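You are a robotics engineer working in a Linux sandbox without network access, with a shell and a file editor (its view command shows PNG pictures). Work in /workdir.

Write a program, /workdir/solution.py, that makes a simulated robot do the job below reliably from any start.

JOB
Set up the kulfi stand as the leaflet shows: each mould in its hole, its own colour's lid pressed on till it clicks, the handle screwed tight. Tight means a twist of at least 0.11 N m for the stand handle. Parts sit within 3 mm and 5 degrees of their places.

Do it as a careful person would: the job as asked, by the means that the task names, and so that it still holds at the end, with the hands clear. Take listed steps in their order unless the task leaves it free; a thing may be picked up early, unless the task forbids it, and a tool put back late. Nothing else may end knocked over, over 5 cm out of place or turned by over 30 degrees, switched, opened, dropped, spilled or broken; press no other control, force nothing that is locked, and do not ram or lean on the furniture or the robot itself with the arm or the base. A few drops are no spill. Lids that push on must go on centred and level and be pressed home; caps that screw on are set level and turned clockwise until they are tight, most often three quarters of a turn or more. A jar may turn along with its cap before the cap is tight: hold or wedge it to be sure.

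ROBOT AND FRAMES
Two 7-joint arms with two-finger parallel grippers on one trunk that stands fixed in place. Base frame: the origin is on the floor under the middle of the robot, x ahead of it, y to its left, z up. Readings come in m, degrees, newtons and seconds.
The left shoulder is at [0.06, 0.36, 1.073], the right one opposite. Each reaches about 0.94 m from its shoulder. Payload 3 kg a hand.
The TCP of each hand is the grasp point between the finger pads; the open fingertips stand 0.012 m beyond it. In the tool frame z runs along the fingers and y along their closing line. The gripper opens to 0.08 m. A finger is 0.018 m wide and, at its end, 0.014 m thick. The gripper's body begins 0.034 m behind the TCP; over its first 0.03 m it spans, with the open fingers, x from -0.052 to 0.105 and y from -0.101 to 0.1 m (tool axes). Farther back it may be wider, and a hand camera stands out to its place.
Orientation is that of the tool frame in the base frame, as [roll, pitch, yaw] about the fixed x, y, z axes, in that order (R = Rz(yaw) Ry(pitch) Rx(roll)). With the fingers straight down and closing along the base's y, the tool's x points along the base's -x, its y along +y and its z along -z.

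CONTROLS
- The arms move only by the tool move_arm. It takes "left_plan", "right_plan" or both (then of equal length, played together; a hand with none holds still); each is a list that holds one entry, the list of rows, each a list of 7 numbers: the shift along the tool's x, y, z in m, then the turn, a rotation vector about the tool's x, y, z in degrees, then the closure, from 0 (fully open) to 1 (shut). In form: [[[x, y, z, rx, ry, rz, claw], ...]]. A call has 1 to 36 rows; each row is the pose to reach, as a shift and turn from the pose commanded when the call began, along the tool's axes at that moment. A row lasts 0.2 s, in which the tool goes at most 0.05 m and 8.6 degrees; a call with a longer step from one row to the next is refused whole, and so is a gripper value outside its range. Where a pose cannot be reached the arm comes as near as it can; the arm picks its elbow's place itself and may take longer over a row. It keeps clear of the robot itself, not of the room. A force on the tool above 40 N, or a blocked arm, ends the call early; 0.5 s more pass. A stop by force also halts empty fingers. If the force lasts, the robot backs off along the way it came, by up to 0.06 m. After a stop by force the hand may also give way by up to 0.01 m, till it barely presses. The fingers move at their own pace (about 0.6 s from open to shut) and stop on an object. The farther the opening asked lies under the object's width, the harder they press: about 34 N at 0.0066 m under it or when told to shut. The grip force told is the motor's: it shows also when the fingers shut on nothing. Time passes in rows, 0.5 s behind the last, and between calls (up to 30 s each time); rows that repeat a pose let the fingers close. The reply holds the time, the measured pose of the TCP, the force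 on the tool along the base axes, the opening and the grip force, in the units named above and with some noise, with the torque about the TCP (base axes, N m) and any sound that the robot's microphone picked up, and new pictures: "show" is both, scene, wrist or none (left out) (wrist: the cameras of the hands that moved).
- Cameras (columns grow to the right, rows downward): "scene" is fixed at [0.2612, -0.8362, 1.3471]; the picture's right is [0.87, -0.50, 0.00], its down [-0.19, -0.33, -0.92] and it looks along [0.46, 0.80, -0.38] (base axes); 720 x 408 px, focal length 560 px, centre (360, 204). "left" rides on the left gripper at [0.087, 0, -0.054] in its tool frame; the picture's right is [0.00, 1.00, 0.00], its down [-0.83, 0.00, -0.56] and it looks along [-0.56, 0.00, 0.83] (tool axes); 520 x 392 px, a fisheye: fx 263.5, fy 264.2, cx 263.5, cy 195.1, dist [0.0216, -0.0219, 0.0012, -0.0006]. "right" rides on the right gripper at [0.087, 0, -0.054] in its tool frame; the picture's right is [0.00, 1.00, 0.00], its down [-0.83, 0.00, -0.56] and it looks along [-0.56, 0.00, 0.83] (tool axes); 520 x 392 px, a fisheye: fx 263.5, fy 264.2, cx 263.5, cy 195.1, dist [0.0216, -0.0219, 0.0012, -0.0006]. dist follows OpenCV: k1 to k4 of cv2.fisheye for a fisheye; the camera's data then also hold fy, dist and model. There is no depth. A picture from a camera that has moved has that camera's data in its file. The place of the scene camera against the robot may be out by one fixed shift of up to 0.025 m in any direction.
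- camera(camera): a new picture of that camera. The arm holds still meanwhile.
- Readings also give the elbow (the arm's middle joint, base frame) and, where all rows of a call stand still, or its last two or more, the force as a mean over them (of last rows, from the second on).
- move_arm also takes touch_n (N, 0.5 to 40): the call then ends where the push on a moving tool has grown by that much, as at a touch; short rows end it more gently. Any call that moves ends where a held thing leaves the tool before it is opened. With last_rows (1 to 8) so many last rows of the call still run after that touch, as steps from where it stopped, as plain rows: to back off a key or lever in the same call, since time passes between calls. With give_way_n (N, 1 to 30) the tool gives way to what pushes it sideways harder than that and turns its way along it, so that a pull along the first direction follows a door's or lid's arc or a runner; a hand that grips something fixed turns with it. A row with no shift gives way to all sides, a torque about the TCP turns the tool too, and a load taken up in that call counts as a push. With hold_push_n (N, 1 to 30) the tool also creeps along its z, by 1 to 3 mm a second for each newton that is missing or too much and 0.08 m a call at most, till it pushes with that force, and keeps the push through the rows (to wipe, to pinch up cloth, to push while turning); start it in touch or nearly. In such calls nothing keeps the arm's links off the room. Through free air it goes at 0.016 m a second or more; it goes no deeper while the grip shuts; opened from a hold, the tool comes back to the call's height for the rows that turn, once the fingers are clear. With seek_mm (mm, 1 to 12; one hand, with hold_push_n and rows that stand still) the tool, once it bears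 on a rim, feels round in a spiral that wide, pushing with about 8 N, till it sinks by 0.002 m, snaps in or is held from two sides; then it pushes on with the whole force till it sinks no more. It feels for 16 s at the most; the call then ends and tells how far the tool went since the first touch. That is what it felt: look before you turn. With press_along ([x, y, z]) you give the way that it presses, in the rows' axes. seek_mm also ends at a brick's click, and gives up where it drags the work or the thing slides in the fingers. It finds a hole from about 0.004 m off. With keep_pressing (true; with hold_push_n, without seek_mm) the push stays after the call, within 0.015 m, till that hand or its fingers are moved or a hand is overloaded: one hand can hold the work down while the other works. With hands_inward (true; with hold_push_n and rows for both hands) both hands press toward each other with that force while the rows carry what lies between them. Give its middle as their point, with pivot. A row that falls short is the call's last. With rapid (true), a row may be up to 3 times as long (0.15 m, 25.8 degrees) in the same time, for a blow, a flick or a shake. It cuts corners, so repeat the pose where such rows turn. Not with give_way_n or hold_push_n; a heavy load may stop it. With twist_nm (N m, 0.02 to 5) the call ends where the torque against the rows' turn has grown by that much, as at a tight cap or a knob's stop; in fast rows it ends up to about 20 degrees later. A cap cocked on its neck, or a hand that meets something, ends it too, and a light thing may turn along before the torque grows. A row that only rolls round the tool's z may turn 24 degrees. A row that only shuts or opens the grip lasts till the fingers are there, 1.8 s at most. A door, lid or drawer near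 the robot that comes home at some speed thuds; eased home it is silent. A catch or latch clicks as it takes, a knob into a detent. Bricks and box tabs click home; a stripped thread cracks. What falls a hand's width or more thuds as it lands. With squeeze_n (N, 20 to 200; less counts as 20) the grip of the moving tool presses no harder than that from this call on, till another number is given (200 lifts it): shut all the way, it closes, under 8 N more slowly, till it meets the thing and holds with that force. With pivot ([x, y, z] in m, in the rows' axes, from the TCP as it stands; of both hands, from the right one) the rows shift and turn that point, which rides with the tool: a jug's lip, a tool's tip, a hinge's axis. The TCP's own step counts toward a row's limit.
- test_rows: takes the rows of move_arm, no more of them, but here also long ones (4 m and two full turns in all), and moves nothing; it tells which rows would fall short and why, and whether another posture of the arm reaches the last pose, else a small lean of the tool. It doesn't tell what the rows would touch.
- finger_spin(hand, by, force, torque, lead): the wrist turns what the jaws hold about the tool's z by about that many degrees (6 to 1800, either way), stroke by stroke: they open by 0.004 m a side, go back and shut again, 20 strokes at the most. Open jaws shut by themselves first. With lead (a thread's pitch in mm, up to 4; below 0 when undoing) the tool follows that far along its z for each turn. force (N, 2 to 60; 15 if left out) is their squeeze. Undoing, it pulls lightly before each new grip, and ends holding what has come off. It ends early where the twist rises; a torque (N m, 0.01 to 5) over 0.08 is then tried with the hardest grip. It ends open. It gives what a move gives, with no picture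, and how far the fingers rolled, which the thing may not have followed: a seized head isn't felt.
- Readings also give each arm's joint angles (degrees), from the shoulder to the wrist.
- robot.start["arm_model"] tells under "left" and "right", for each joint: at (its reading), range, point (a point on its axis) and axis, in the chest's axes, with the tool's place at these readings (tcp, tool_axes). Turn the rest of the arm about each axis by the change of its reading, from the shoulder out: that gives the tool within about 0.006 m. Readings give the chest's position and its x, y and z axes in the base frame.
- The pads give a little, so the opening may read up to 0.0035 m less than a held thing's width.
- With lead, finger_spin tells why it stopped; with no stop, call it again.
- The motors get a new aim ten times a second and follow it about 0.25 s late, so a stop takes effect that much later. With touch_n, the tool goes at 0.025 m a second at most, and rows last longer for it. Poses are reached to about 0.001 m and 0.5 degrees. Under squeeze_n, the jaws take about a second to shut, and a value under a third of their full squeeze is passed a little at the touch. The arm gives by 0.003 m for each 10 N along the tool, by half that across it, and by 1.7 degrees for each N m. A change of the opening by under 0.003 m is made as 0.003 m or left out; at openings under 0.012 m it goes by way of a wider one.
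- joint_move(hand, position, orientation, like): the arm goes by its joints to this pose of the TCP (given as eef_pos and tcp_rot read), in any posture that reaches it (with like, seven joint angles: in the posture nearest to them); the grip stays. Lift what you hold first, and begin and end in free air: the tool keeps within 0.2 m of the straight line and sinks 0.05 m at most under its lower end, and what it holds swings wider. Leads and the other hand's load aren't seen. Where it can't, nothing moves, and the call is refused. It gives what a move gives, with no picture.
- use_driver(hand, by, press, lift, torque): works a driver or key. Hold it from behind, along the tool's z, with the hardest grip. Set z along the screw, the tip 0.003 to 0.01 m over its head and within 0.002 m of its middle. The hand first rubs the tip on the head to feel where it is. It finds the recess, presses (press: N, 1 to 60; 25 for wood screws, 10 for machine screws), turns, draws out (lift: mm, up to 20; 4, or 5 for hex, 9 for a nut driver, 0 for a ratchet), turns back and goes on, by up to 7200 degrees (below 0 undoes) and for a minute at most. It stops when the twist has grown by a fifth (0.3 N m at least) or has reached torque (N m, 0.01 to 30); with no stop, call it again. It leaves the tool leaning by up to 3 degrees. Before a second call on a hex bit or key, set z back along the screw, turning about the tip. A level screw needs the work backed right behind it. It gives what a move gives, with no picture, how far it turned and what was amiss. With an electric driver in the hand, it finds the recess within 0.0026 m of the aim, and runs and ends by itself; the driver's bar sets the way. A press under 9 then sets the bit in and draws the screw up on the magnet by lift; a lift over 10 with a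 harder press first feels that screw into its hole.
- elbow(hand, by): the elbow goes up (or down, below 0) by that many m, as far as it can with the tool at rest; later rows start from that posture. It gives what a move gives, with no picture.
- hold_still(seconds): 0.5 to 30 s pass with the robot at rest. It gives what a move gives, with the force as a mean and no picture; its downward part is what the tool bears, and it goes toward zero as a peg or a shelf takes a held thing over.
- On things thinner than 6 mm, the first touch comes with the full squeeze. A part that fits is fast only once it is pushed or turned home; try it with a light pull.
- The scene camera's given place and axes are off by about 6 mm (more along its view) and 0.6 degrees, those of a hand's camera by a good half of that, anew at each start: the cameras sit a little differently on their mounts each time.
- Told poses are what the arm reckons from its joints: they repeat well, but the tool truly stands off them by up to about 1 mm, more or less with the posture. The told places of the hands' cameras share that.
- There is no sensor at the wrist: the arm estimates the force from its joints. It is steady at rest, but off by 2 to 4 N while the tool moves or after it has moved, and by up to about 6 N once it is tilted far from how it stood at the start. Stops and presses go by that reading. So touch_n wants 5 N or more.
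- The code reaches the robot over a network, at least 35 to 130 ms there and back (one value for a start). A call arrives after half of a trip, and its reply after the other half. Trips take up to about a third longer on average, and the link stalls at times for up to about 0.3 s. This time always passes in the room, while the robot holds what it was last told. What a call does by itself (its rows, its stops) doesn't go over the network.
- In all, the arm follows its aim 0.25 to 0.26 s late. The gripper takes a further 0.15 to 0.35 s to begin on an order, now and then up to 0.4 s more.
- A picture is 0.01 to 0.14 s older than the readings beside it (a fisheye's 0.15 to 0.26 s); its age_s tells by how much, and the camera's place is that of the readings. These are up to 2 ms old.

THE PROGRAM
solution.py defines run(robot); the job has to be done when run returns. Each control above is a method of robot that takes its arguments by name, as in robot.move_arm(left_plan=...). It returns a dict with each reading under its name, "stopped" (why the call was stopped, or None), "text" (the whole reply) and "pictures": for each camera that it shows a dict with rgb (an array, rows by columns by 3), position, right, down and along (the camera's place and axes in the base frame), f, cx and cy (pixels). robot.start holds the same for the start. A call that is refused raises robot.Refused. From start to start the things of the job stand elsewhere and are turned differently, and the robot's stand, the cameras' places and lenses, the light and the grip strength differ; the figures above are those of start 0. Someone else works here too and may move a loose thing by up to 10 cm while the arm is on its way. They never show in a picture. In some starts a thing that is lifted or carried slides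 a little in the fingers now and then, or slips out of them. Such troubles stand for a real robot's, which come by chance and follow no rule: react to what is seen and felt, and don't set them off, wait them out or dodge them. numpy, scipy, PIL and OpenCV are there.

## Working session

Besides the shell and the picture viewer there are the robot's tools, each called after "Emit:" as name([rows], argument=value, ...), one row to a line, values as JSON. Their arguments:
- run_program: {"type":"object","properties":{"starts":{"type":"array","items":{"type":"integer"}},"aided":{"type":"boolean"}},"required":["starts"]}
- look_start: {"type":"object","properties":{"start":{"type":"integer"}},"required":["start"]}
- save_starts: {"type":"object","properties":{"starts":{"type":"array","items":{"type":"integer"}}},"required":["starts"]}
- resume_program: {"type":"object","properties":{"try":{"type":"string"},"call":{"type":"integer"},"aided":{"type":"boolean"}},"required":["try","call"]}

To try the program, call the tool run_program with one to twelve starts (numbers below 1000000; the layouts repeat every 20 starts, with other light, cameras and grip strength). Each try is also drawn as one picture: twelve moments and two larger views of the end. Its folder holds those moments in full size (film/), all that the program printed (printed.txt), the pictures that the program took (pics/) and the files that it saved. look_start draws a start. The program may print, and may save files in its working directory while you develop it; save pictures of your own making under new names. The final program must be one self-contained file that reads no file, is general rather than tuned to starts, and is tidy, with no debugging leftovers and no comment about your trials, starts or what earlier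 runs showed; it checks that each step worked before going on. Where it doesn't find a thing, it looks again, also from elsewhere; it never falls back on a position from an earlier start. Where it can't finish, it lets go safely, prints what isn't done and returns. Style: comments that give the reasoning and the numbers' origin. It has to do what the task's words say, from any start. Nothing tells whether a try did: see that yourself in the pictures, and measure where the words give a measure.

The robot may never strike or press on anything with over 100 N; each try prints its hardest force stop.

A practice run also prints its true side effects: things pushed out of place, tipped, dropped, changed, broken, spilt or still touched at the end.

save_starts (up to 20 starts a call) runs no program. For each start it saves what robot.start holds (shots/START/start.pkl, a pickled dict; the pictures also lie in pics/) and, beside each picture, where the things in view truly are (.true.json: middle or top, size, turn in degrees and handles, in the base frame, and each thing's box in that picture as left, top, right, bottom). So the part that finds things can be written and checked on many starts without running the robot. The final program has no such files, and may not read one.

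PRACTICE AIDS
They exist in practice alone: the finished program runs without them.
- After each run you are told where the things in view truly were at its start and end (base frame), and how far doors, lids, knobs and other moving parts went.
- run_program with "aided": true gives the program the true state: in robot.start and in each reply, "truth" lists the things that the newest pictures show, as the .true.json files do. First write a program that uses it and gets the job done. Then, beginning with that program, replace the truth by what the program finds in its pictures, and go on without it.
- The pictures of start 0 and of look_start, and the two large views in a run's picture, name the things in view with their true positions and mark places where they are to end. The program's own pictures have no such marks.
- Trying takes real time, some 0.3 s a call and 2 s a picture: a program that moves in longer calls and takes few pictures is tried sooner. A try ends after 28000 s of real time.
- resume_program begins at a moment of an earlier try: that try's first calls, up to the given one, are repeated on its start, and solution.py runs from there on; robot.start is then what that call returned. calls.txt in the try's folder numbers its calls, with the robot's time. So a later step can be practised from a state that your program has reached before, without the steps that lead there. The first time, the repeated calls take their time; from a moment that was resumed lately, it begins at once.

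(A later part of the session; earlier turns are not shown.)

```bash
cd /workdir && cat src/d_job.py
```

```text
# ------------------------------------------------------------------------------------ grasps

# The pads' opening on the way down and after letting go: the part's width and 4 to 9 mm a side.
OPENINGS = {"mould": 0.050, "lid": 0.054, "handle": 0.050}
# What the opening reads with a part in the grip. The low ends are the mould's cone and the handle's
# stem. A mould that reads more is caught by its flange, on which it would pivot.
WIDTHS = {"mould": (0.027, 0.040), "lid": (0.041, 0.049), "handle": (0.010, 0.035)}
# How far under its top the fingertips reach on a part taken from above: short of the mould's flange,
# 4 mm short of the lid's lower edge, and just past the handle's knob.
TIP_DEPTH = {"mould": 0.0123, "lid": 0.0134, "handle": 0.021}
# How far behind its top a lying part is taken: this leaves its top end free for the other hand.
GRIP_BEHIND = {"mould": 0.032, "handle": 0.040}
# The TCP stands this far back from a grasp while the camera looks at the part.
HOVER = 0.07
# The leaflet leans back by this angle and stands behind the stand and the moulds.
LEAFLET_LEAN = 25


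@dataclass(eq=False)
class Grasp:
    """A pose of the tool with the part in it. The cost is the clearance that it takes to make up for the choice."""
    tool: Pose
    part: Pose
    opening: float
    cost: float


def grip_depth(kind, lean):
    """The TCP's depth under the part's top. The fingertips end 0.012 m past the TCP and 0.009 m to each side."""
    return TIP_DEPTH[kind] - 0.012 * np.cos(np.radians(lean)) - 0.009 * np.sin(np.radians(lean))


def held_from_above(kind, lean):
    """A part's pose in tool axes after an upright grasp."""
    return Pose(-grip_depth(kind, lean) * Z, hand_axes(0, lean)).inverse()


def tool_for(hold, axes, place):
    """The tool pose, with about these axes, that brings a part held so to a place."""
    axes = swing(axes @ hold.axis, place.axis) @ axes
    return Pose(place.at - axes @ hold.at, axes)


def standing_grasps(part, lean):
    grasps = []
    for yaw in range(-90, 91, 5):
        tool = Pose(part.pose.backed(grip_depth(part.kind, lean)).at, hand_axes(yaw, lean))
        # Closing at under 40 degrees to straight ahead, a fingertip would land on the tray's front rim.
        grasps.append(Grasp(tool, part.pose, OPENINGS[part.kind], 2e-5 * abs(yaw) + 0.005 * (abs(yaw) > 50)))
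    return grasps


def lying_grasps(part):
    """Ways of taking a lying part across its axis, with the camera over its lower end.

    Square across, the 0.2 m palm would land on the stand's plate at the moulds next to it. So the
    hand may be rolled about the part, and skewed by as much as a mould can swivel between its
    chocks (26 degrees): the closing pads then turn it square about its middle.
    """
    middle, grasps = part.pose.backed(0.044).at, []
    for skew, roll, lean in product(range(-25, 26, 5), (-14, -7, 0, 7, 14), (0, 10, 20)):
        axis = turn(Z, skew) @ part.pose.axis
        squared = pointing(middle + 0.044 * axis, axis)
        tool = Pose(squared.backed(GRIP_BEHIND[part.kind]).at, turn(axis, roll) @ hand_axes(bearing(axis), lean))
        # The TCP stays a little over the axis, which keeps the fingertips off the chocks.
        grasps.append(Grasp(tool.backed(0.005 + abs(roll) / 7000), squared, 0.056 + abs(skew) / 1500,
                            1.2e-4 * abs(skew) + 2e-4 * abs(roll) + 5e-5 * abs(lean - 10)))
    return grasps


def seating_grasps(part, home, azimuth):
    """Ways of bringing a held part home. Lids and handle go on level; a mould's cone rights itself."""
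    grasps = []
    for yaw, tilt in product(range(-180, 180, 5), (0, -6, 6, -12, 12) if part.kind == "mould" else (0,)):
        # A tilted mould still passes through the hole's middle, and its flange lands earlier.
        axis = turn(Z, yaw) @ turn(Y, tilt) @ Z
        top = SEATED_TOP[part.kind] + 0.022 * np.sin(np.radians(abs(tilt)))
        place = pointing(home.at + top * axis, axis)
        grasps.append(Grasp(tool_for(part.pose, hand_axes(yaw, 10), place), place, OPENINGS[part.kind],
                            2e-5 * abs(wrapped(yaw - azimuth)) + 6e-4 * abs(tilt)))
    return grasps


# --------------------------------------------------------------------------------------- job

ATTEMPTS = 5
# The handle's thread is three turns long and 4 mm deep.
THREAD_TURN, THREAD_DEPTH = 1080, 0.004
# The job asks for 0.11 N m; the rest is three times the error of the reading.
TIGHT = 0.2


def colour_for(hole):
    return "white" if hole is None else PLAN[hole]


class Job:
    def __init__(self, robot):
        self.arms = Arm(robot, "left"), Arm(robot, "right")
        # Until the stand is found, this is the middle of the search: straight ahead, within both arms' reach.
        self.stand = Pose(np.array([0.65, 0, PLATE_TOP]), turn(Z, FIRST_HOLE))
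        self.leaflet_foot = None
        # The loose parts, the poses in which they were first seen, and poses where a close look found none.
        self.loose, self.laid_out, self.vacant = [], [], []
        # What is in each hole; the key None is the stud.
        self.seated = {}
        self.clicked = set()
        self.screwed, self.tight = 0, False
        self.setbacks = 0

    def other(self, arm):
        return self.arms[arm is self.arms[0]]

    def nearest_arm(self, at):
        return min(self.arms, key=lambda arm: np.linalg.norm(at - arm.shoulder))

    def home(self, kind, hole):
        return hole_pose(self.stand, hole, SEATED_TOP[kind])

    def rest_pose(self, arm):
        """Over the arm's own tray, clear of the other arm's work, with the whole tray in view."""
        return arm.reachable(Pose(self.stand.at + (-0.07, 0.31 * arm.side, 0.17), hand_axes(0, 5)))

    def park(self, arm):
        if arm.aim.distance(self.rest_pose(arm)) > 0.02:
            arm.move(*arm.route(self.rest_pose(arm)))
        arm.raise_elbow()

    # ---- finding things

    def find_stand(self):
        """Search the middle of the worktop, from where the hands are and then from other places."""
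        score, stand = best_fit(search_stand(arm.look(), self.stand, 0.3, {}) for arm in self.arms)
        for x, y, arm in product((0.62, 0.54), (0.16, 0.26), self.arms):
            if score > 0.72:
                break
            view = arm.look_from(Pose(np.array([x, y * arm.side, 1.15]), hand_axes(0, 10)))
            score, stand = best_fit([(score, stand), search_stand(view, self.stand, 0.3, {})])
        if score < 0.55:
            raise Setback("the stand was not found")
        self.stand = levelled(stand)

    def calibrate_camera(self, arm):
        """The cameras sit up to 6 mm off their told places; the lids need about 1 mm."""
        # After a setback the views are taken from other angles.
        views = [arm.look_from(Pose(self.stand.at + 0.115 * Z, hand_axes((yaw - 10 * self.setbacks) * arm.side, lean)))
                 for yaw, lean in ((-70, 12), (0, 5), (55, 8))]
        score, error, stand = calibrate(views, self.stand)
        if score < 0.6:
            seen, found = search_stand(views[1], self.stand, 0.12, {})
            if seen > 0.4:
                score, error, stand = calibrate(views, found)
        if score < 0.55 or np.linalg.norm(error.at) > 0.016:
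            raise Setback(f"the {arm.name} camera's views of the stand do not agree")
        arm.mount_error, self.stand = error, levelled(stand)

    def prepare(self):
        self.find_stand()
        for arm in self.arms:
            if arm.mount_error is ORIGIN:
                self.park(self.other(arm))
                self.calibrate_camera(arm)
                self.park(arm)
        # The holes are all alike, so the first is whichever is nearest to where the leaflet shows it.
        offset = bearing(self.stand.axes[:, 0]) - FIRST_HOLE
        self.stand = Pose(self.stand.at, turn(Z, FIRST_HOLE + wrapped(offset, 60)))
        self.survey()
        self.laid_out = [part.pose for part in self.loose]
        # The leaflet's foot is behind the stand and behind the trays, which end 0.02 m past the moulds.
        mouths = [part.pose.at[0] + 0.02 for part in self.loose if part.kind == "mould"]
        self.leaflet_foot = np.array([max(self.stand.at[0] + 0.085, np.median(mouths or [0])), 0, WORKTOP])

    def could_be_loose(self, pose):
        """What is in the stand is not loose, nor is a print on the leaflet, which is 0.5 m wide and behind it."""
        ahead, aside, _ = pose.backed(0.044).at - self.stand.at
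        return gap(STAND_SHAPE, self.stand, pose.at) > -0.005 and ahead < (0.105 if abs(aside) < 0.3 else 0.2)

    def note_loose(self, view, centre, half, kinds=tuple(SHAPES), colours=(*HUES, "white")):
        """Bring the list of loose parts up to date with what a view shows round a place."""
        for kind, colour in product(kinds, colours):
            if (kind == "handle") != (colour == "white"):
                continue
            poses = [pose for pose in search_loose(view, kind, colour, centre, half) if self.could_be_loose(pose)]
            for pose in poses[:1] if kind == "handle" else poses:
                self.loose = [part for part in self.loose
                              if (part.kind, part.colour) != (kind, colour) or part.pose.distance(pose) > 0.03]
                self.loose.append(Part(kind, colour, pose))

    def survey(self):
        self.loose = []
        for arm in self.arms:
            view = arm.look_from(self.rest_pose(arm))
            self.note_loose(view, view.tool.at, 0.28)

    def loose_parts(self, kind, colour, expected=1):
        """The known loose parts of a kind and colour; if some are missing, look again, also from elsewhere."""
        def known():
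            return [part for part in self.loose if (part.kind, part.colour) == (kind, colour)]
        for shift, arm in product(((0, 0, 0), (0.05, -0.13, -0.03), (0.05, 0.13, 0), (-0.08, -0.2, 0)), self.arms):
            if len(known()) >= expected:
                break
            view = arm.look_from(self.rest_pose(arm).shifted(np.multiply(shift, (1, arm.side, 1))), FULL_OPENING)
            self.note_loose(view, view.tool.at, 0.28, (kind,), (colour,))
            self.park(arm)
        if not known():
            raise Setback(f"no loose {colour} {kind} was found")
        return known()

    def track_stand(self, view, seated, screens=()):
        """Measure where the stand is now; tells how far its holes are from where they were thought to be."""
        score, stand = fit(stand_outline(view, seated, screens), self.stand, STAND_LEEWAY)
        if score < 0.6:
            score, stand = best_fit([(score, stand), search_stand(view, self.stand, 0.13, seated, screens)])
        if score < 0.45:
            raise Setback("the stand is not in view")
        before, self.stand = self.stand, levelled(stand)
        return max(hole_pose(before, hole).distance(hole_pose(self.stand, hole)) for hole in ORDER)

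    @staticmethod
    def track_held(views, holder):
        part = holder.held
        score, pose = fit_held(views, holder.pose, part)
        # A lid or the handle was measured better where it stood, unless it has slid since.
        slid = pose.distance(part.pose) > 0.002 or angle_between(pose.axis, part.pose.axis) > 4
        if score > 0.55 and (slid or part.kind == "mould"):
            part.pose = pose

    def note_seated(self, view, kind, hole):
        """Record a part as being in its place if the view shows it there; tells whether it does."""
        seated = {**self.seated, hole: kind}
        self.track_stand(view, seated)
        solids = seated_solids(self.stand, seated)
        shape, pose = solids.pop(hole)
        outline = part_outline(view, shape, colour_for(hole), solids.values())
        # A lid that is not pressed home, or the handle before it is screwed down, stands a little higher.
        score, found = fit(outline, pose, (0.001, 0.001, 0.002, 1, 1, 1), spans=(8, 4, 3, 2))
        # A lid's outline half fits a bare mould, and the white handle is partly lost against the white plate.
        there = score > (0.36 if kind == "handle" else 0.65) and found.distance(pose.shifted(0.002 * Z)) < 0.005
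        if there:
            self.seated = seated
        return there

    def look_at_place(self, kind, hole):
        """Bring the nearer hand over a place in the stand; gives that arm and its view."""
        top = self.home(kind, hole).at
        arm = self.nearest_arm(top)
        self.park(self.other(arm))
        return arm, arm.look_from(Pose(top + HOVER * Z, hand_axes(arm.azimuth(top), 10)), OPENINGS[kind])

    # ---- choosing grasps

    def roomiest(self, arm, grasps, solids, lift):
        """The best of some grasps and its room, which is below zero if it collides or is out of reach."""
        def room(grasp):
            points = grasp.tool.world(hand_points(grasp.opening))
            # The leaflet and the pots beside it count as one leaning wall, as wide as the trays.
            facing = points[abs(points[:, 1] - self.stand.at[1]) < 0.4]
            to_wall = (self.leaflet_foot - facing) @ (turn(Y, LEAFLET_LEAN) @ X)
            # Clearance beyond 12 mm is of no further use.
            clearance = min(to_wall.min(initial=0.012), *(gap(shape, pose, points).min() for shape, pose in solids))
            too_far = max(0, arm.overreach(grasp.tool), arm.overreach(grasp.tool.shifted(lift * Z)))
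            return clearance - 2 * too_far - max(0, abs(arm.wrist(grasp.tool)) - WRIST_RANGE)
        best = max(grasps, key=lambda grasp: room(grasp) - grasp.cost)
        return room(best), best

    def plan_place(self, arm, part, hole):
        """How an arm brings a part home, given how the part sits in its hand."""
        solids = [solid for k, solid in seated_solids(self.stand, self.seated).items() if k != hole]
        # The fingertips are meant to come within 5 mm of the plate, so it counts as that much lower.
        solids.append((STAND_SHAPE, self.stand.shifted(-0.007 * Z)))
        place = hole_pose(self.stand, hole)
        grasps = seating_grasps(part, place, arm.azimuth(place.at))
        return self.roomiest(arm, grasps, solids, 0.1 if part.kind == "mould" else 0.05)

    def best_lean(self, arm, kind, hole):
        """How far the hand should lean as it takes a part from above.

        Some 10 degrees bring the far holes within reach and still keep the camera over the near ones.
        """
        def merit(lean):
            room, grasp = self.plan_place(arm, Part(kind, "", held_from_above(kind, lean)), hole)
            return room - grasp.cost - 1e-4 * abs(lean - 10)
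        return max((5, 10, 15, 20), key=merit)

    def plan_pick(self, arm, part, hole):
        solids = [(STAND_SHAPE, self.stand), *seated_solids(self.stand, self.seated).values()]
        solids += [(p.shape, p.pose) for p in self.loose if p is not part and p.pose.distance(part.pose) < 0.22]
        if part.pose.upright:
            return self.roomiest(arm, standing_grasps(part, self.best_lean(arm, part.kind, hole)), solids, HOVER)
< truncated lines 290-327 >
...ose part from close by, following it if it was moved; gives it as it is now."""
        for _ in range(3):
            view, score, pose = self.measure_loose(arm, part, hole)
            if score > CLEAR and pose.distance(part.pose) < 0.012:
                part.pose = pose
                return part
            self.loose.remove(part)
            self.vacant.append(part.pose)
            # It may have been moved by up to 0.1 m; a mould reaches 0.06 m farther.
            self.note_loose(view, part.pose.at, 0.16, (part.kind,), (part.colour,))
            nearest = min(self.loose_parts(part.kind, part.colour), key=lambda p, was=part.pose: p.pose.distance(was))
            if nearest.pose.distance(part.pose) > 0.16:
                raise Setback(f"the {part} is no longer where it was")
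            part = nearest
        raise Setback(f"the {part} is not clear from close by")

    def pick(self, arm, part, hole):
        part = self.close_in(arm, part, hole)
        room, grasp = self.plan_pick(arm, part, hole)
        if room < -0.003:
            raise Setback(f"there is no room to take the {part}")
        arm.move(grasp.tool.backed(0.05), opening=grasp.opening)
        # A touch in the last few millimetres is a fingertip on the tray's rim or a chock, and deep enough.
        if arm.feel(grasp.tool, 10):
            if arm.pose.distance(grasp.tool) > 0.005:
                raise Setback(f"the {arm.name} hand met something over the {part}")
            arm.move(arm.aim.backed(0.001))
        self.take(arm, part, grasp.part)
        self.loose.remove(part)
        arm.source = grasp
        arm.move(arm.aim.shifted(0.03 * Z) if part.pose.upright else arm.aim.backed(0.03), step=0.015)

    @staticmethod
    def take(arm, part, pose):
        """Shut the hand on a part at that pose and check by the opening that it has it."""
        # The thin moulds go oval in the full grip of 34 N.
        arm.grip(0, squeeze_n=24 if part.kind == "mould" else 200)
        least, most = WIDTHS[part.kind]
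        if not least < arm.width < most:
            arm.grip(FULL_OPENING if arm.width > 0.05 else 0.06)
            raise Setback(f"the {arm.name} hand missed the {part}")
        # The pads centre it between them.
        local = arm.pose.inverse() @ pose
        arm.held = Part(part.kind, part.colour, pointing(local.at * (1, 0, 1), unit(local.axis * (1, 0, 1))))
        arm.source = None

    def hand_over(self, giver, taker, lean):
        """Pass a part over the stand, its top tilted towards the taker so that the two palms stay apart."""
        part = giver.held
        offered = pointing(self.stand.at + (-0.04, 0.02 * taker.side, 0.148), turn(X, -36 * taker.side) @ Z)
        giver.move(giver.reachable(giver.aim.raised_to(TRAVEL_HEIGHT - 0.02)),
                   tool_for(part.pose, hand_axes(90 * taker.side, 55), offered))

        def top_grasp():
            place = giver.pose @ part.pose
            return tool_for(held_from_above(part.kind, lean), hand_axes(-90 * taker.side, lean + 36), place), place
        tool, place = top_grasp()
        view = taker.look(tool.shifted(0.12 * place.axis), tool.shifted(0.045 * place.axis), opening=0.064)
        self.track_held([view, giver.look()], giver)
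        tool, place = top_grasp()
        taker.move(tool.shifted(0.025 * place.axis))
        if taker.feel(tool, 10):
            raise Setback("the hands met at the handover")
        self.take(taker, part, place)
        giver.let_go(0.06)
        giver.move(giver.aim.backed(0.08), self.rest_pose(giver))
        giver.raise_elbow()

    def fetch(self, kind, hole):
        """Get the part for a hole into a hand that holds it from above; gives that arm."""
        if not self.holder():
            part = self.choose_part(kind, hole)
            picker = self.nearest_arm(part.pose.at)
            self.park(self.other(picker))
            self.pick(picker, part, hole)
        arm = self.holder()
        if arm.source and not arm.source.part.upright:
            self.hand_over(arm, self.other(arm), self.best_lean(self.other(arm), kind, hole))
        return self.holder()

    def holder(self):
        return next((arm for arm in self.arms if arm.held), None)

    # ---- placing

    def line_up(self, arm, hole, height):
        """Hold the part that high over its place, measure both there, and give the grasp that seats it."""
        part = arm.held
        for _ in range(4):
            room, seat = self.plan_place(arm, part, hole)
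            if room < -0.002:
                raise Setback(f"the {arm.name} hand has no room to put the {part} in as it holds it")
            view = arm.look_from(seat.tool.shifted(height * seat.part.axis))
            hold, centre = part.pose, hole_pose(self.stand, hole).at
            self.track_held([view], arm)
            moved = self.track_stand(view, self.seated, [(part.shape, arm.pose @ part.pose)])
            # Small corrections are made on the way down; after larger ones it plans and looks again.
            if moved < 0.01 and angle_between(hold.axis, part.pose.axis) < 6:
                place = seat.part.shifted(hole_pose(self.stand, hole).at - centre)
                return tool_for(part.pose, seat.tool.axes, place), place.axis
        raise Setback(f"the {part} or the stand does not keep still")

    def release(self, arm, hole):
        """Let go of a part that is in its place, and see that it stays there."""
        part = arm.held
        arm.let_go(OPENINGS[part.kind])
        view = arm.look(arm.aim.shifted(0.03 * Z), arm.reachable(arm.aim.shifted(0.075 * Z)))
        if not self.note_seated(view, part.kind, hole):
            raise Setback(f"the {part} does not sit in its place")

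    def seat_mould(self, arm, hole):
        seat, axis = self.line_up(arm, hole, 0.1)
        arm.move(seat.shifted(0.08 * axis))
        if not arm.feel(seat.shifted(0.008 * axis), 10):
            arm.feel(seat.shifted(-0.007 * axis), 6, step=0.002)
        # It lands early if it has slid down in the pads, which it can by as much as its neck is long.
        # That deep in the hole it settles by itself; any higher, it stands on something.
        if arm.pose.at[2] > seat.at[2] + 0.013:
            raise Setback(f"the {arm.held} does not go into its hole")

    def lower_on(self, arm, hole, slack):
        """Set a lid on its mould or the handle on its stud, to within slack of being home."""
        for attempt in range(3):
            seat, _ = self.line_up(arm, hole, 0.045)
            arm.move(seat.shifted(0.022 * Z), rest=1)
            arm.feel(seat.shifted(-0.006 * Z), 7, step=0.003)
            if attempt == 2 and arm.pose.at[2] > seat.at[2] + slack:
                # It stands on the rim yet again although it looked right: feel for the way in.
                arm.press(10, still(2), seek_mm=4)
                arm.ease()
            if arm.pose.at[2] < seat.at[2] + slack:
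                return
            arm.move(arm.aim.raised_to(seat.at[2] + 0.045))
        raise Setback(f"the {arm.held} does not go on")

    def seat_lid(self, arm, hole):
        arm.heard_click = False
        # Before the click it stands 3 mm too high, on the mould's rim 15 mm.
        self.lower_on(arm, hole, 0.006)
        # It clicks at about 18 N, and slides in the pads at about 30 N.
        self.press_till_click(arm, hole, 24)

    def seat_handle(self, arm, hole):
        # On the thread's start it stands 4 mm too high, on top of the stud 12 mm.
        self.lower_on(arm, hole, 0.008)

    def press_till_click(self, arm, hole, force):
        arm.press(force, still(8))
        if arm.heard_click:
            self.clicked.add(hole)
        arm.ease()

    def push_lid(self, hole):
        """Press a lid that is on but has not clicked with the shut fingertips, which cannot slide off it."""
        arm, view = self.look_at_place("lid", hole)
        self.track_stand(view, self.seated)
        # The leaning fingertips touch with their edge on the camera's side, which goes on the lid's middle.
        under = pointing((0.009, 0, 0.012), held_from_above("lid", self.best_lean(arm, "lid", hole)).axis)
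        _, push = self.plan_place(arm, Part("lid", PLAN[hole], under), hole)
        arm.move(*arm.route(arm.reachable(push.tool.shifted(0.02 * Z))), opening=0)
        arm.heard_click = False
        if not arm.feel(push.tool.shifted(-0.006 * Z), 7, step=0.003):
            raise Setback(f"the {arm.name} hand did not touch the {PLAN[hole]} lid")
        self.press_till_click(arm, hole, 30)
        arm.move(arm.reachable(arm.aim.shifted(0.05 * Z)))
        if hole not in self.clicked:
            raise Setback(f"the {PLAN[hole]} lid does not click")

    def fill(self, kind, hole, again):
        """Get a part into its place, going on from wherever a setback has left it."""
        if again and not self.holder():
            # It may have dropped into its place, or anywhere else.
            arm, view = self.look_at_place(kind, hole)
            if self.note_seated(view, kind, hole):
                return
            self.park(arm)
            self.survey()
        arm = self.fetch(kind, hole)
        {"mould": self.seat_mould, "lid": self.seat_lid, "handle": self.seat_handle}[kind](arm, hole)
        self.release(arm, hole)

    # ---- screwing

    def tighten(self):
        """Screw the handle down in strokes until it takes the twist."""
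        arm, view = self.look_at_place("handle", None)
        self.track_stand(view, self.seated)
        top = self.home("handle", None).shifted(THREAD_DEPTH / 2 * Z)
        # Each stroke begins 120 degrees to one side of the last joint's middle and may end as far to the other.
        start = Pose(top.backed(grip_depth("handle", 0)).at, hand_axes(arm.neutral_yaw(top.at) + 120, 0))
        arm.move(*arm.route(arm.reachable(start.shifted(0.035 * Z))))
        if arm.feel(start, 10):
            raise Setback(f"the {arm.name} hand met something over the handle")
        while not self.tight:
            if self.screwed > THREAD_TURN + 360:
                raise Setback("the handle does not come tight")
            # The reading of the twist drifts over a long stroke and could miss the stop, which would
            # turn the stand along. So the last third of a turn goes in short strokes.
            self.twist_handle(arm, start, top, np.clip(THREAD_TURN - 120 - self.screwed, 30, 240))
        view = arm.look(arm.aim.shifted(0.03 * Z), arm.reachable(arm.aim.shifted(0.075 * Z)))
        if not self.note_seated(view, "handle", None):
            del self.seated[None]

    def twist_handle(self, arm, start, top, stroke):
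        """One stroke. The hand presses down with it, so that friction on the worktop holds the stand."""
        arm.play(rolling(arm.wrist(arm.pose) - arm.wrist(start), 22))
        arm.aim = arm.pose
        arm.move(start)
        self.take(arm, Part("handle", "white", top), top)
        arm.press(13, still(3))
        if arm.press(13, rolling(stroke, 20 if stroke > 60 else 6), twist_nm=0.25):
            # The stop takes the twist off again, so it is put back on to be measured at rest.
            arm.press(13, rolling(6, 2.5) + [(0, 0, 0, 0, 0, 6)] * 3)
        self.screwed += arm.wrist(start) - arm.wrist(arm.pose)
        # The reading's zero depends on the posture, so the twist is what goes when the hand opens.
        loaded = arm.twist
        arm.ease()
        arm.let_go(OPENINGS["handle"])
        self.tight = loaded - arm.twist > TIGHT

    # ---- the whole job

    def put_down(self, arm):
        """Lower what a hand holds until it touches, where it was taken from or else on that arm's tray."""
        over_tray = np.r_[self.stand.at[0], self.rest_pose(arm).at[1], TRAY_FLOOR + 0.08]
        spot = arm.source.tool if arm.source else arm.reachable(Pose(over_tray, hand_axes(0, 10)))
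        arm.move(*arm.route(arm.reachable(spot.shifted(0.04 * Z))))
        arm.feel(spot, 7, step=0.003)
        arm.let_go(0.06)

    def withdraw(self, arm, giving_up):
        if arm.held:
            arm.move(arm.reachable(arm.aim.raised_to(TRAVEL_HEIGHT)))
            # A fresh grasp undoes a slide. But the handle could topple, and so would a mould held by its neck.
            if giving_up or (arm.source and arm.held.kind != "handle"):
                self.put_down(arm)
        if not arm.held and arm.aim.distance(self.rest_pose(arm)) > 0.02:
            arm.move(arm.reachable(arm.aim.backed(0.05)))
        self.park(arm)

    def recover(self, giving_up):
        """Bring both hands back to rest, the empty one first."""
        for arm in sorted(self.arms, key=lambda arm: bool(arm.held)):
            for last_try in (False, True, False):
                try:
                    self.withdraw(arm, giving_up)
                    break
                except Setback as setback:
                    print(f"On the way back, {setback}.")
                    if last_try:
                        with suppress(Setback):
                            arm.refold(self.rest_pose(arm))

    def attempt(self, step):
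        """Do a step, which is told whether it has been tried before; tells whether it got done."""
        for count in range(ATTEMPTS):
            try:
                step(count > 0)
                return True
            except Setback as setback:
                print(f"Setback: {setback}.")
                self.setbacks += 1
                self.recover(giving_up=count == ATTEMPTS - 1)
        return False

    def work(self):
        if not self.attempt(lambda again: self.prepare()):
            return
        for hole in ORDER:
            self.attempt(partial(self.fill, "mould", hole))
        self.attempt(lambda again: self.survey())
        for hole in ORDER:
            if hole in self.seated and self.attempt(partial(self.fill, "lid", hole)) and hole not in self.clicked:
                self.attempt(lambda again, hole=hole: self.push_lid(hole))
        if self.attempt(partial(self.fill, "handle", None)):
            self.attempt(lambda again: self.tighten())
        self.recover(giving_up=True)

    def not_done(self):
        faults = []
        for hole in ORDER:
            name = f"{PLAN[hole]} mould at {wrapped(FIRST_HOLE + 60 * hole):.0f} degrees"
            if hole not in self.seated:
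                faults.append(f"the {name} is not in its hole")
            elif self.seated[hole] != "lid":
                faults.append(f"the {name} has no lid")
            elif hole not in self.clicked:
                faults.append(f"the lid of the {name} has not clicked")
        if None not in self.seated:
            faults.append("the handle is not on")
        elif not self.tight:
            faults.append("the handle is not tight")
        return faults


def run(robot):
    job = Job(robot)
    job.work()
    faults = job.not_done()
    print(f"Not done: {'; '.join(faults)}." if faults else "The kulfi stand is set up.")
```

```bash
cd /workdir && sed -n 285,332p src/d_job.py
```

```text
    def plan_pick(self, arm, part, hole):
        solids = [(STAND_SHAPE, self.stand), *seated_solids(self.stand, self.seated).values()]
        solids += [(p.shape, p.pose) for p in self.loose if p is not part and p.pose.distance(part.pose) < 0.22]
        if part.pose.upright:
            return self.roomiest(arm, standing_grasps(part, self.best_lean(arm, part.kind, hole)), solids, HOVER)
        return self.roomiest(arm, lying_grasps(part), solids, HOVER)

    def choose_part(self, kind, hole):
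        """Which part goes into a hole. Its twin goes into the hole opposite, so both must be in reach."""
        def reach(part, k):
            picker, top = self.nearest_arm(part.pose.at), self.home(kind, k).at
            placer = picker if part.pose.upright else self.other(picker)
            return -placer.overreach(Pose(top, hand_axes(placer.azimuth(top), 10)))
        if hole is None:
            # Other white things can pass for the handle from afar.
            return min(self.loose_parts(kind, "white"), key=lambda part: (
                sum(part.pose.distance(pose) < 0.02 for pose in self.vacant), not part.pose.upright))
        opposite = (hole + 3) % 6
        waiting = self.seated.get(opposite) != kind
        parts = self.loose_parts(kind, PLAN[hole], 1 + waiting)
        return max(parts, key=lambda part: min([reach(part, hole)] + [
            reach(twin, opposite) for twin in parts if twin is not part and waiting]))

    # ---- picking

    def measure_loose(self, arm, part, hole):
        """Look at a loose part from just over its grasp; gives the view, the fit's score and the pose."""
        hover = arm.reachable(self.plan_pick(arm, part, hole)[1].tool.backed(HOVER))
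        if any(part.pose.distance(place) < 0.008 for place in self.laid_out):
            view = arm.look_from(hover, FULL_OPENING)
            return view, *fit_loose([view], part.kind, part.colour, part.pose)
        # A part that has strayed may have anything next to it, so the hand stops at a touch. It may also
        # lie on the bare worktop or across a chock or a rim, so a second view measures its height and tilt.
        aside = np.cross(Z, heading(arm.azimuth(hover.at))) * arm.side
        arm.move(*arm.route(arm.reachable(hover.raised_to(TRAVEL_HEIGHT))), opening=FULL_OPENING)
        side_view = arm.look(arm.reachable(hover.shifted(0.02 * Z + 0.05 * aside)), touch_n=10)
        view = arm.look(hover, touch_n=10)
        rough = fit_loose([view], part.kind, part.colour, part.pose)
        fine = fit_loose([view, side_view], part.kind, part.colour, rough[1])
        return view, *(fine if fine[0] > CLEAR else rough)

    def close_in(self, arm, part, hole):
        """Measure a loose part from close by, following it if it was moved; gives it as it is now."""
        for _ in range(3):
            view, score, pose = self.measure_loose(arm, part, hole)
            if score > CLEAR and pose.distance(part.pose) < 0.012:
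                part.pose = pose
                return part
```

```bash
cd /workdir && cat src/a_geom.py src/c_arm.py
```

```text
"""Set up the kulfi stand: six moulds, their six lids, then the handle.

The moulds lie on their sides, so one hand picks each up by its cone and offers it to the other,
which takes it by the neck and lowers it into its hole. Lids and handle go straight to the stand.
Everything is found by fitting the outline of its shape to the hand cameras' pictures, just before
it is used. Lengths are in m, angles in degrees, forces in N, all in the base frame.
"""
from contextlib import suppress
from dataclasses import dataclass
from functools import cached_property, partial
from itertools import product

import cv2
import numpy as np
from scipy.ndimage import gaussian_filter1d
from scipy.spatial.transform import Rotation

X, Y, Z = np.eye(3)

# The leaflet's plan, hole by hole, anticlockwise seen from above and starting with the far left
# hole (30 degrees left of straight ahead). Its steps 2 and 4 deal with the first three holes of
# ORDER, steps 3 and 5 with the other three, and step 6 is the handle.
PLAN = ("pink", "green", "orange", "pink", "green", "orange")
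FIRST_HOLE = 30
ORDER = (0, 5, 4, 3, 2, 1)

# Measured sizes of the worktop, the trays and the stand.
WORKTOP = 0.860
TRAY_FLOOR = WORKTOP + 0.004
PLATE_TOP = WORKTOP + 0.082
PLATE_RADIUS = 0.089
HOLE_RING = 0.060
HOLE_RADIUS = 0.0202

# Measured shapes. Each is a stack of truncated cones (from, to, radius at from, radius at to)
# along the part's axis, with zero at the face that is on top when the part is in its place.
SHAPES = {
    "mould": ((-0.087, -0.018, 0.0104, 0.019), (-0.018, -0.013, 0.0221, 0.0221), (-0.013, 0.0, 0.0189, 0.0189)),
    "lid": ((-0.0172, -0.0014, 0.0231, 0.0231), (-0.0014, 0.0, 0.0231, 0.0218)),
    "handle": ((-0.0745, -0.061, 0.011, 0.011), (-0.061, -0.052, 0.011, 0.007), (-0.052, -0.0175, 0.007, 0.007),
               (-0.0175, -0.0037, 0.0157, 0.0157), (-0.0037, 0.0, 0.0157, 0.013)),
}
KNOB_SHAPE = SHAPES["handle"][3:]
STAND_SHAPE = ((-0.082, 0.0, PLATE_RADIUS, PLATE_RADIUS),)
# How far each part's top stands over the plate when it is home, and what shows of it there.
SEATED_TOP = {"mould": 0.018, "lid": 0.0207, "handle": 0.075}
SEATED_SHAPES = {"mould": ((-0.017, -0.0137, 0.0225, 0.0225), (-0.0137, -0.0008, 0.0194, 0.0194)),
                 "lid": ((-0.0203, -0.017, 0.0225, 0.0225), *SHAPES["lid"]), "handle": SHAPES["handle"]}
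# The ways in which a loose part rests: the slope of its axis (a lying one rests on its two widest
# ends), the height of its top face over the tray's floor, and how far behind that face the middle
# of its picture from above is. The handle only lies if it has fallen.
POSTURES = {"mould": ((9, 0.0245, 0.044),), "lid": ((90, 0.0175, 0.005),),
            "handle": ((90, 0.0755, 0.008), (5, 0.016, 0.037))}
# The parts' hues in the hand cameras' pictures.
HUES = {"pink": 340, "orange": 30, "green": 101}


class Setback(Exception):
    """A step went wrong in a way that a fresh attempt may put right."""


# ---------------------------------------------------------------------------------- geometry

def unit(v):
    return v / (np.linalg.norm(v, axis=-1, keepdims=True) + 1e-12)


def turn(axis, degrees):
    return Rotation.from_rotvec(np.multiply(axis, degrees), degrees=True).as_matrix()


def heading(degrees):
    a = np.radians(degrees)
    return np.stack([np.cos(a), np.sin(a), np.zeros_like(a)], -1)


def bearing(v):
    return np.degrees(np.arctan2(v[1], v[0]))


def wrapped(degrees, period=360):
    return (degrees + period / 2) % period - period / 2


def angle_between(a, b):
    return np.degrees(np.arctan2(np.linalg.norm(np.cross(a, b)), a @ b))


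def swing(a, b):
    """The smallest rotation that takes direction a to direction b."""
    return turn(unit(np.cross(a, b)), angle_between(a, b))


def hand_axes(yaw, lean):
    """Fingers down, leaning towards the heading yaw, with the camera on the side they lean from."""
    return turn(Z, yaw) @ turn(Y, 180 - lean)


@dataclass(eq=False)
class Pose:
    at: np.ndarray
    axes: np.ndarray

    @property
    def axis(self):
        return self.axes[:, 2]

    @property
    def upright(self):
        return self.axis[2] > 0.7

    def __matmul__(self, other):
        return Pose(self.at + self.axes @ other.at, self.axes @ other.axes)

    def inverse(self):
        return Pose(-self.axes.T @ self.at, self.axes.T)

    def shifted(self, by):
        return Pose(self.at + by, self.axes)

    def backed(self, by):
        return self.shifted(-by * self.axis)

    def raised_to(self, height):
        return self.shifted(max(0, height - self.at[2]) * Z)

    def nudged(self, step):
        """Moved by step[:3] and turned about its own place by the rotation vector step[3:] (radians)."""
        return Pose(self.at + step[:3], Rotation.from_rotvec(step[3:]).as_matrix() @ self.axes)

    def local(self, points):
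        return (points - self.at) @ self.axes

    def world(self, points):
        return self.at + points @ self.axes.T

    def distance(self, other):
        return np.linalg.norm(self.at - other.at)


ORIGIN = Pose(np.zeros(3), np.eye(3))


def pointing(at, axis=Z):
    """A pose for a round thing, of which only the place and the axis matter."""
    side = unit(np.cross(X if abs(axis[0]) < 0.9 else Y, axis))
    return Pose(np.array(at, float), np.column_stack([side, np.cross(axis, side), axis]))


def pierces(shape, pose, eye, points, upto=np.inf):
    """Tell which sight lines from the eye through the points meet a shape; upto=1 ends them at the points."""
    e, d = pose.local(eye), (points - eye) @ pose.axes
    rise = np.where(abs(d[..., 2]) < 1e-9, 1e-9, d[..., 2])
    met = np.zeros(rise.shape, bool)
    for s0, s1, r0, r1 in shape:
        # Within a cone's slab, (distance from the axis)^2 - radius^2 is a parabola along the line.
        slope = (r1 - r0) / (s1 - s0)
        ends = (s0 - e[2]) / rise, (s1 - e[2]) / rise
        first, last = np.maximum(np.minimum(*ends), 0), np.minimum(np.maximum(*ends), upto)
        r = r0 + slope * (e[2] - s0)
        a = (d[..., :2] ** 2).sum(-1) - (slope * rise) ** 2
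        b = d[..., :2] @ e[:2] - slope * rise * r
        c = e[:2] @ e[:2] - r * r
        for t in (first, last, np.clip(-b / (a + 1e-15), first, last)):
            met |= (first < last) & (a * t * t + 2 * b * t + c < 0)
    return met


def gap(shape, pose, points):
    """The distance of each point from a shape, below zero inside it."""
    p = pose.local(points)
    off_axis, along = np.hypot(p[..., 0], p[..., 1]), p[..., 2]
    gaps = []
    for s0, s1, r0, r1 in shape:
        a, b = off_axis - np.interp(along, (s0, s1), (r0, r1)), np.maximum(s0 - along, along - s1)
        gaps.append(np.where((a > 0) & (b > 0), np.hypot(a, b), np.maximum(a, b)))
    return np.min(gaps, axis=0)


# -------------------------------------------------------------------------------------- arms

FULL_OPENING = 0.08
# A little under the 0.05 m and 8.6 degrees that a row may have.
ROW_SHIFT, ROW_TURN, MOST_ROWS = 0.04, 7.5, 36
# The arm gives by 0.003 m for each 10 N along the tool.
GIVE = 0.0003
# From the arm's model: the wrist lies 0.207 m behind the TCP and 0.088 m to the side of the tool's
# axis, and gets 0.719 m from the shoulder at most. Some is kept in hand against a straight elbow.
WRIST_BACK, WRIST_ASIDE, REACH = 0.207, 0.088, 0.703
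# The last joint turns 164 degrees either way from its middle.
WRIST_RANGE = 155
# With the TCP at this height, a hand and the longest part (0.088 m) pass over the filled stand.
TRAVEL_HEIGHT = PLATE_TOP + 0.118


def hand_points(opening):
    """Points on the hand's outside in tool axes, from the gripper's data: palm, camera and fingers."""
    palm = product((-0.022, 0, 0.022), np.linspace(-0.101, 0.101, 21), (-0.034,))
    ends = product((-0.022, 0, 0.022), (-0.101, 0.101), (-0.045, -0.056, -0.07, -0.09))
    camera = product((0.085, 0.105), (-0.016, 0.016), (-0.034,))
    edges = [side * (opening / 2 + depth) for side in (-1, 1) for depth in (0, 0.007, 0.014)]
    fingers = product((-0.009, 0, 0.009), edges, (0.012, 0.004, -0.004, -0.012))
    return np.array([*palm, *ends, *camera, (-0.052, 0, -0.064), *fingers])


def still(count):
    return [np.zeros(6)] * count


def rolling(degrees, pace):
    """Rows that roll the tool about its own axis, clockwise seen from above, by at most pace a row."""
    return [(0, 0, 0, 0, 0, by) for by in np.linspace(0, degrees, int(abs(degrees) / pace) + 2)[1:]]


@dataclass(eq=False)
class Part:
    """A mould, a lid or the handle; its pose is in tool axes while a hand holds it."""
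    kind: str
    colour: str
    pose: Pose

    def __str__(self):
        return f"{self.colour} {self.kind}"

    @property
    def shape(self):
        return SHAPES[self.kind]


class Arm:
    def __init__(self, robot, name):
        self.robot, self.name = robot, name
        self.side = 1 if name == "left" else -1
        self.shoulder = np.array([0.06, 0.36 * self.side, 1.073])
        self.mount_error = ORIGIN
        self.held = None
        # The grasp with which the held part was picked up; None if the other hand passed it over.
        self.source = None
        self.heard_click = False
        self.read(robot.start)
        self.aim, self.opening = self.pose, FULL_OPENING

    def read(self, reply):
        axes = Rotation.from_euler("xyz", reply[f"{self.name}_tcp_rot"], degrees=True).as_matrix()
        self.pose = Pose(np.array(reply[f"{self.name}_eef_pos"]), axes)
        self.width = reply[f"{self.name}_grip_width"]
        self.twist = reply[f"{self.name}_ft_torque"][2]
        self.heard_click |= any(line.startswith("heard") and ("snap" in line or "click" in line)
                                for line in reply["text"].splitlines())
        self.reply = reply

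    def call(self, control, **arguments):
        try:
            self.read(control(**arguments))
        except self.robot.Refused as refusal:
            raise Setback(f"a move of the {self.name} arm was refused: {refusal}") from refusal
        # The thinnest thing to hold is the handle's stem, 0.014 m across.
        if self.held and self.width < 0.009:
            part, self.held, self.aim = self.held, None, self.pose
            raise Setback(f"the {part} slipped out of the {self.name} hand")

    def view(self):
        """The picture in the latest reply. The fingers and the palm hide part of it."""
        finger, palm = ((-0.05, 0.014, 0.022, 0.012),), ((-0.1, 0.1, 0.036, 0.036),)
        screens = [(finger, self.pose @ ORIGIN.shifted(side * (self.width / 2 + 0.014) * Y)) for side in (-1, 1)]
        screens.append((palm, self.pose @ pointing(-0.064 * Z, Y)))
        return View(self.reply["pictures"][self.name], self.pose, screens, self.mount_error)

    def overreach(self, pose):
        """By how much a pose is too far away, below zero if it is not."""
        v = pose.backed(WRIST_BACK).at - self.shoulder
        along = v @ pose.axis
        return np.hypot(np.linalg.norm(v - along * pose.axis) - WRIST_ASIDE, along) - REACH

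    def reachable(self, pose):
        """The pose, drawn in towards the shoulder as far as need be."""
        while self.overreach(pose) > 0.005:
            pose = pose.shifted(0.005 * unit((self.shoulder - pose.at) * (1, 1, 0)))
        return pose

    def azimuth(self, at):
        return bearing(at - self.shoulder)

    def neutral_yaw(self, at):
        """The hand's heading with the last joint in the middle of its range: 45 degrees inwards of the arm's."""
        return self.azimuth(at) - 45 * self.side

    def wrist(self, pose):
        """The last joint's angle in a pose."""
        return wrapped(bearing(np.cross(pose.axes[:, 1], Z)) - self.neutral_yaw(pose.at))

    def play(self, rows, show="none", **options):
        """Run rows of shift and turn; tells whether the call was stopped."""
        closure = float(1 - self.opening / FULL_OPENING)
        plan = [[*map(float, row), closure] for row in rows]
        self.call(self.robot.move_arm, **{f"{self.name}_plan": [plan]}, show=show, **options)
        return bool(self.reply["stopped"])

    def follow(self, goals, step=ROW_SHIFT, rest=0, show="none", **options):
        """Go through poses in straight lines; tells whether the arm was stopped on the way."""
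        poses = [self.aim]
        for goal in goals:
            start = poses[-1]
            if self.overreach(goal) > max(0.011, self.overreach(start) + 0.001):
                raise Setback(f"the {self.name} arm would have to stretch too far")
            spin = Rotation.from_matrix(start.axes.T @ goal.axes).as_rotvec(degrees=True)
            count = int(max(goal.distance(start) / step, np.linalg.norm(spin) / ROW_TURN)) + 1
            poses += [Pose(start.at + (goal.at - start.at) * k / count, start.axes @ turn(spin, k / count))
                      for k in range(1, count + 1)]
        poses = poses[1:] + poses[-1:] * rest
        for first in range(0, len(poses), MOST_ROWS):
            batch, back = poses[first:first + MOST_ROWS], self.aim.inverse()
            rows = [[*(back @ p).at, *Rotation.from_matrix((back @ p).axes).as_rotvec(degrees=True)] for p in batch]
            stopped = self.play(rows, show if first + MOST_ROWS >= len(poses) else "none", **options)
            # Rows count from the commanded pose, which is not told: it is tracked here and pulled
            # towards the readings, and after a stop or a shortfall it is where the tool is.
            miss = self.pose.at - batch[-1].at
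            if stopped or np.linalg.norm(miss) > 0.003 or angle_between(self.pose.axis, batch[-1].axis) > 1.5:
                self.aim = self.pose
            else:
                spin = Rotation.from_matrix(self.pose.axes @ batch[-1].axes.T).as_rotvec()
                self.aim = batch[-1].nudged(0.5 * np.r_[miss, spin])
            if stopped:
                return True
        return False

    def move(self, *goals, opening=None, **options):
        """Go through free air."""
        self.opening = self.opening if opening is None else opening
        if self.follow(goals, **options):
            raise Setback(f"the {self.name} arm was stopped: {self.reply['stopped']}")
        if self.pose.distance(goals[-1]) > 0.015 or angle_between(self.pose.axis, goals[-1].axis) > 5:
            raise Setback(f"the {self.name} arm fell short")

    def route(self, goal):
        """Up, across and down to a pose, turning the hand the way round that its last joint can go."""
        first, last = self.wrist(self.aim), self.wrist(goal)
        if np.linalg.norm((goal.at - self.aim.at)[:2]) < 0.03 and abs(last - first) < 20:
            return [goal]
        start, end = (self.reachable(pose.raised_to(TRAVEL_HEIGHT)) for pose in (self.aim, goal))
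        middle = (start.at + end.at) / 2
        halfway = self.reachable(Pose(middle, hand_axes(self.neutral_yaw(middle) + (first + last) / 2, 0)))
        steps = ((start, self.aim.at[2] < TRAVEL_HEIGHT - 0.005), (halfway, abs(last - first) > 135),
                 (end, goal.at[2] < TRAVEL_HEIGHT - 0.005), (goal, True))
        return [pose for pose, needed in steps if needed]

    def look(self, *goals, **options):
        """Go through poses and take a picture. It is up to 0.26 s old, so the arm first rests for two rows."""
        self.move(*(goals or [self.aim]), rest=2, show="wrist", **options)
        return self.view()

    def look_from(self, pose, opening=None):
        return self.look(*self.route(self.reachable(pose)), opening=opening)

    def feel(self, goal, force, step=0.005):
        """Go towards a pose until something is touched; tells whether it was."""
        return self.follow([goal], step=step, touch_n=force)

    def grip(self, opening, **options):
        """Open or shut the hand. A part that jumps in the closing jaws ends the call before they are done."""
        self.opening = opening
        if self.play(still(2), **options):
            self.play(still(2), **options)

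    def let_go(self, opening):
        self.held = None
        self.grip(opening)

    def press(self, force, rows, **options):
        """Push straight down through the rows; tells whether the call was stopped."""
        down = -Z @ self.aim.axes
        stopped = self.play(rows, hold_push_n=force, press_along=[*map(float, down)], **options)
        self.aim = self.pose if stopped else self.pose.shifted(-force * GIVE * Z)
        return stopped

    def ease(self):
        """Take the push off, so that the hand does not sink when it opens."""
        self.follow([self.pose])

    def raise_elbow(self):
        """Turning the hand far makes the elbow swing out to the side, where it could meet the room."""
        elbow = np.array(self.reply[f"{self.name}_elbow"])
        if abs((elbow - self.shoulder) @ np.cross(Z, heading(self.azimuth(self.pose.at)))) > 0.12:
            self.call(self.robot.elbow, hand=self.name, by=0.3)

    def refold(self, pose):
        """Go to a pose by the joints, in the posture that the arm began with: the way out of a joint's stop."""
        self.call(self.robot.joint_move, hand=self.name, position=pose.at.tolist(),
                  orientation=Rotation.from_matrix(pose.axes).as_euler("xyz", degrees=True).tolist(),
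                  like=list(self.robot.start[f"{self.name}_joint angles"]))
        self.aim = self.pose
```

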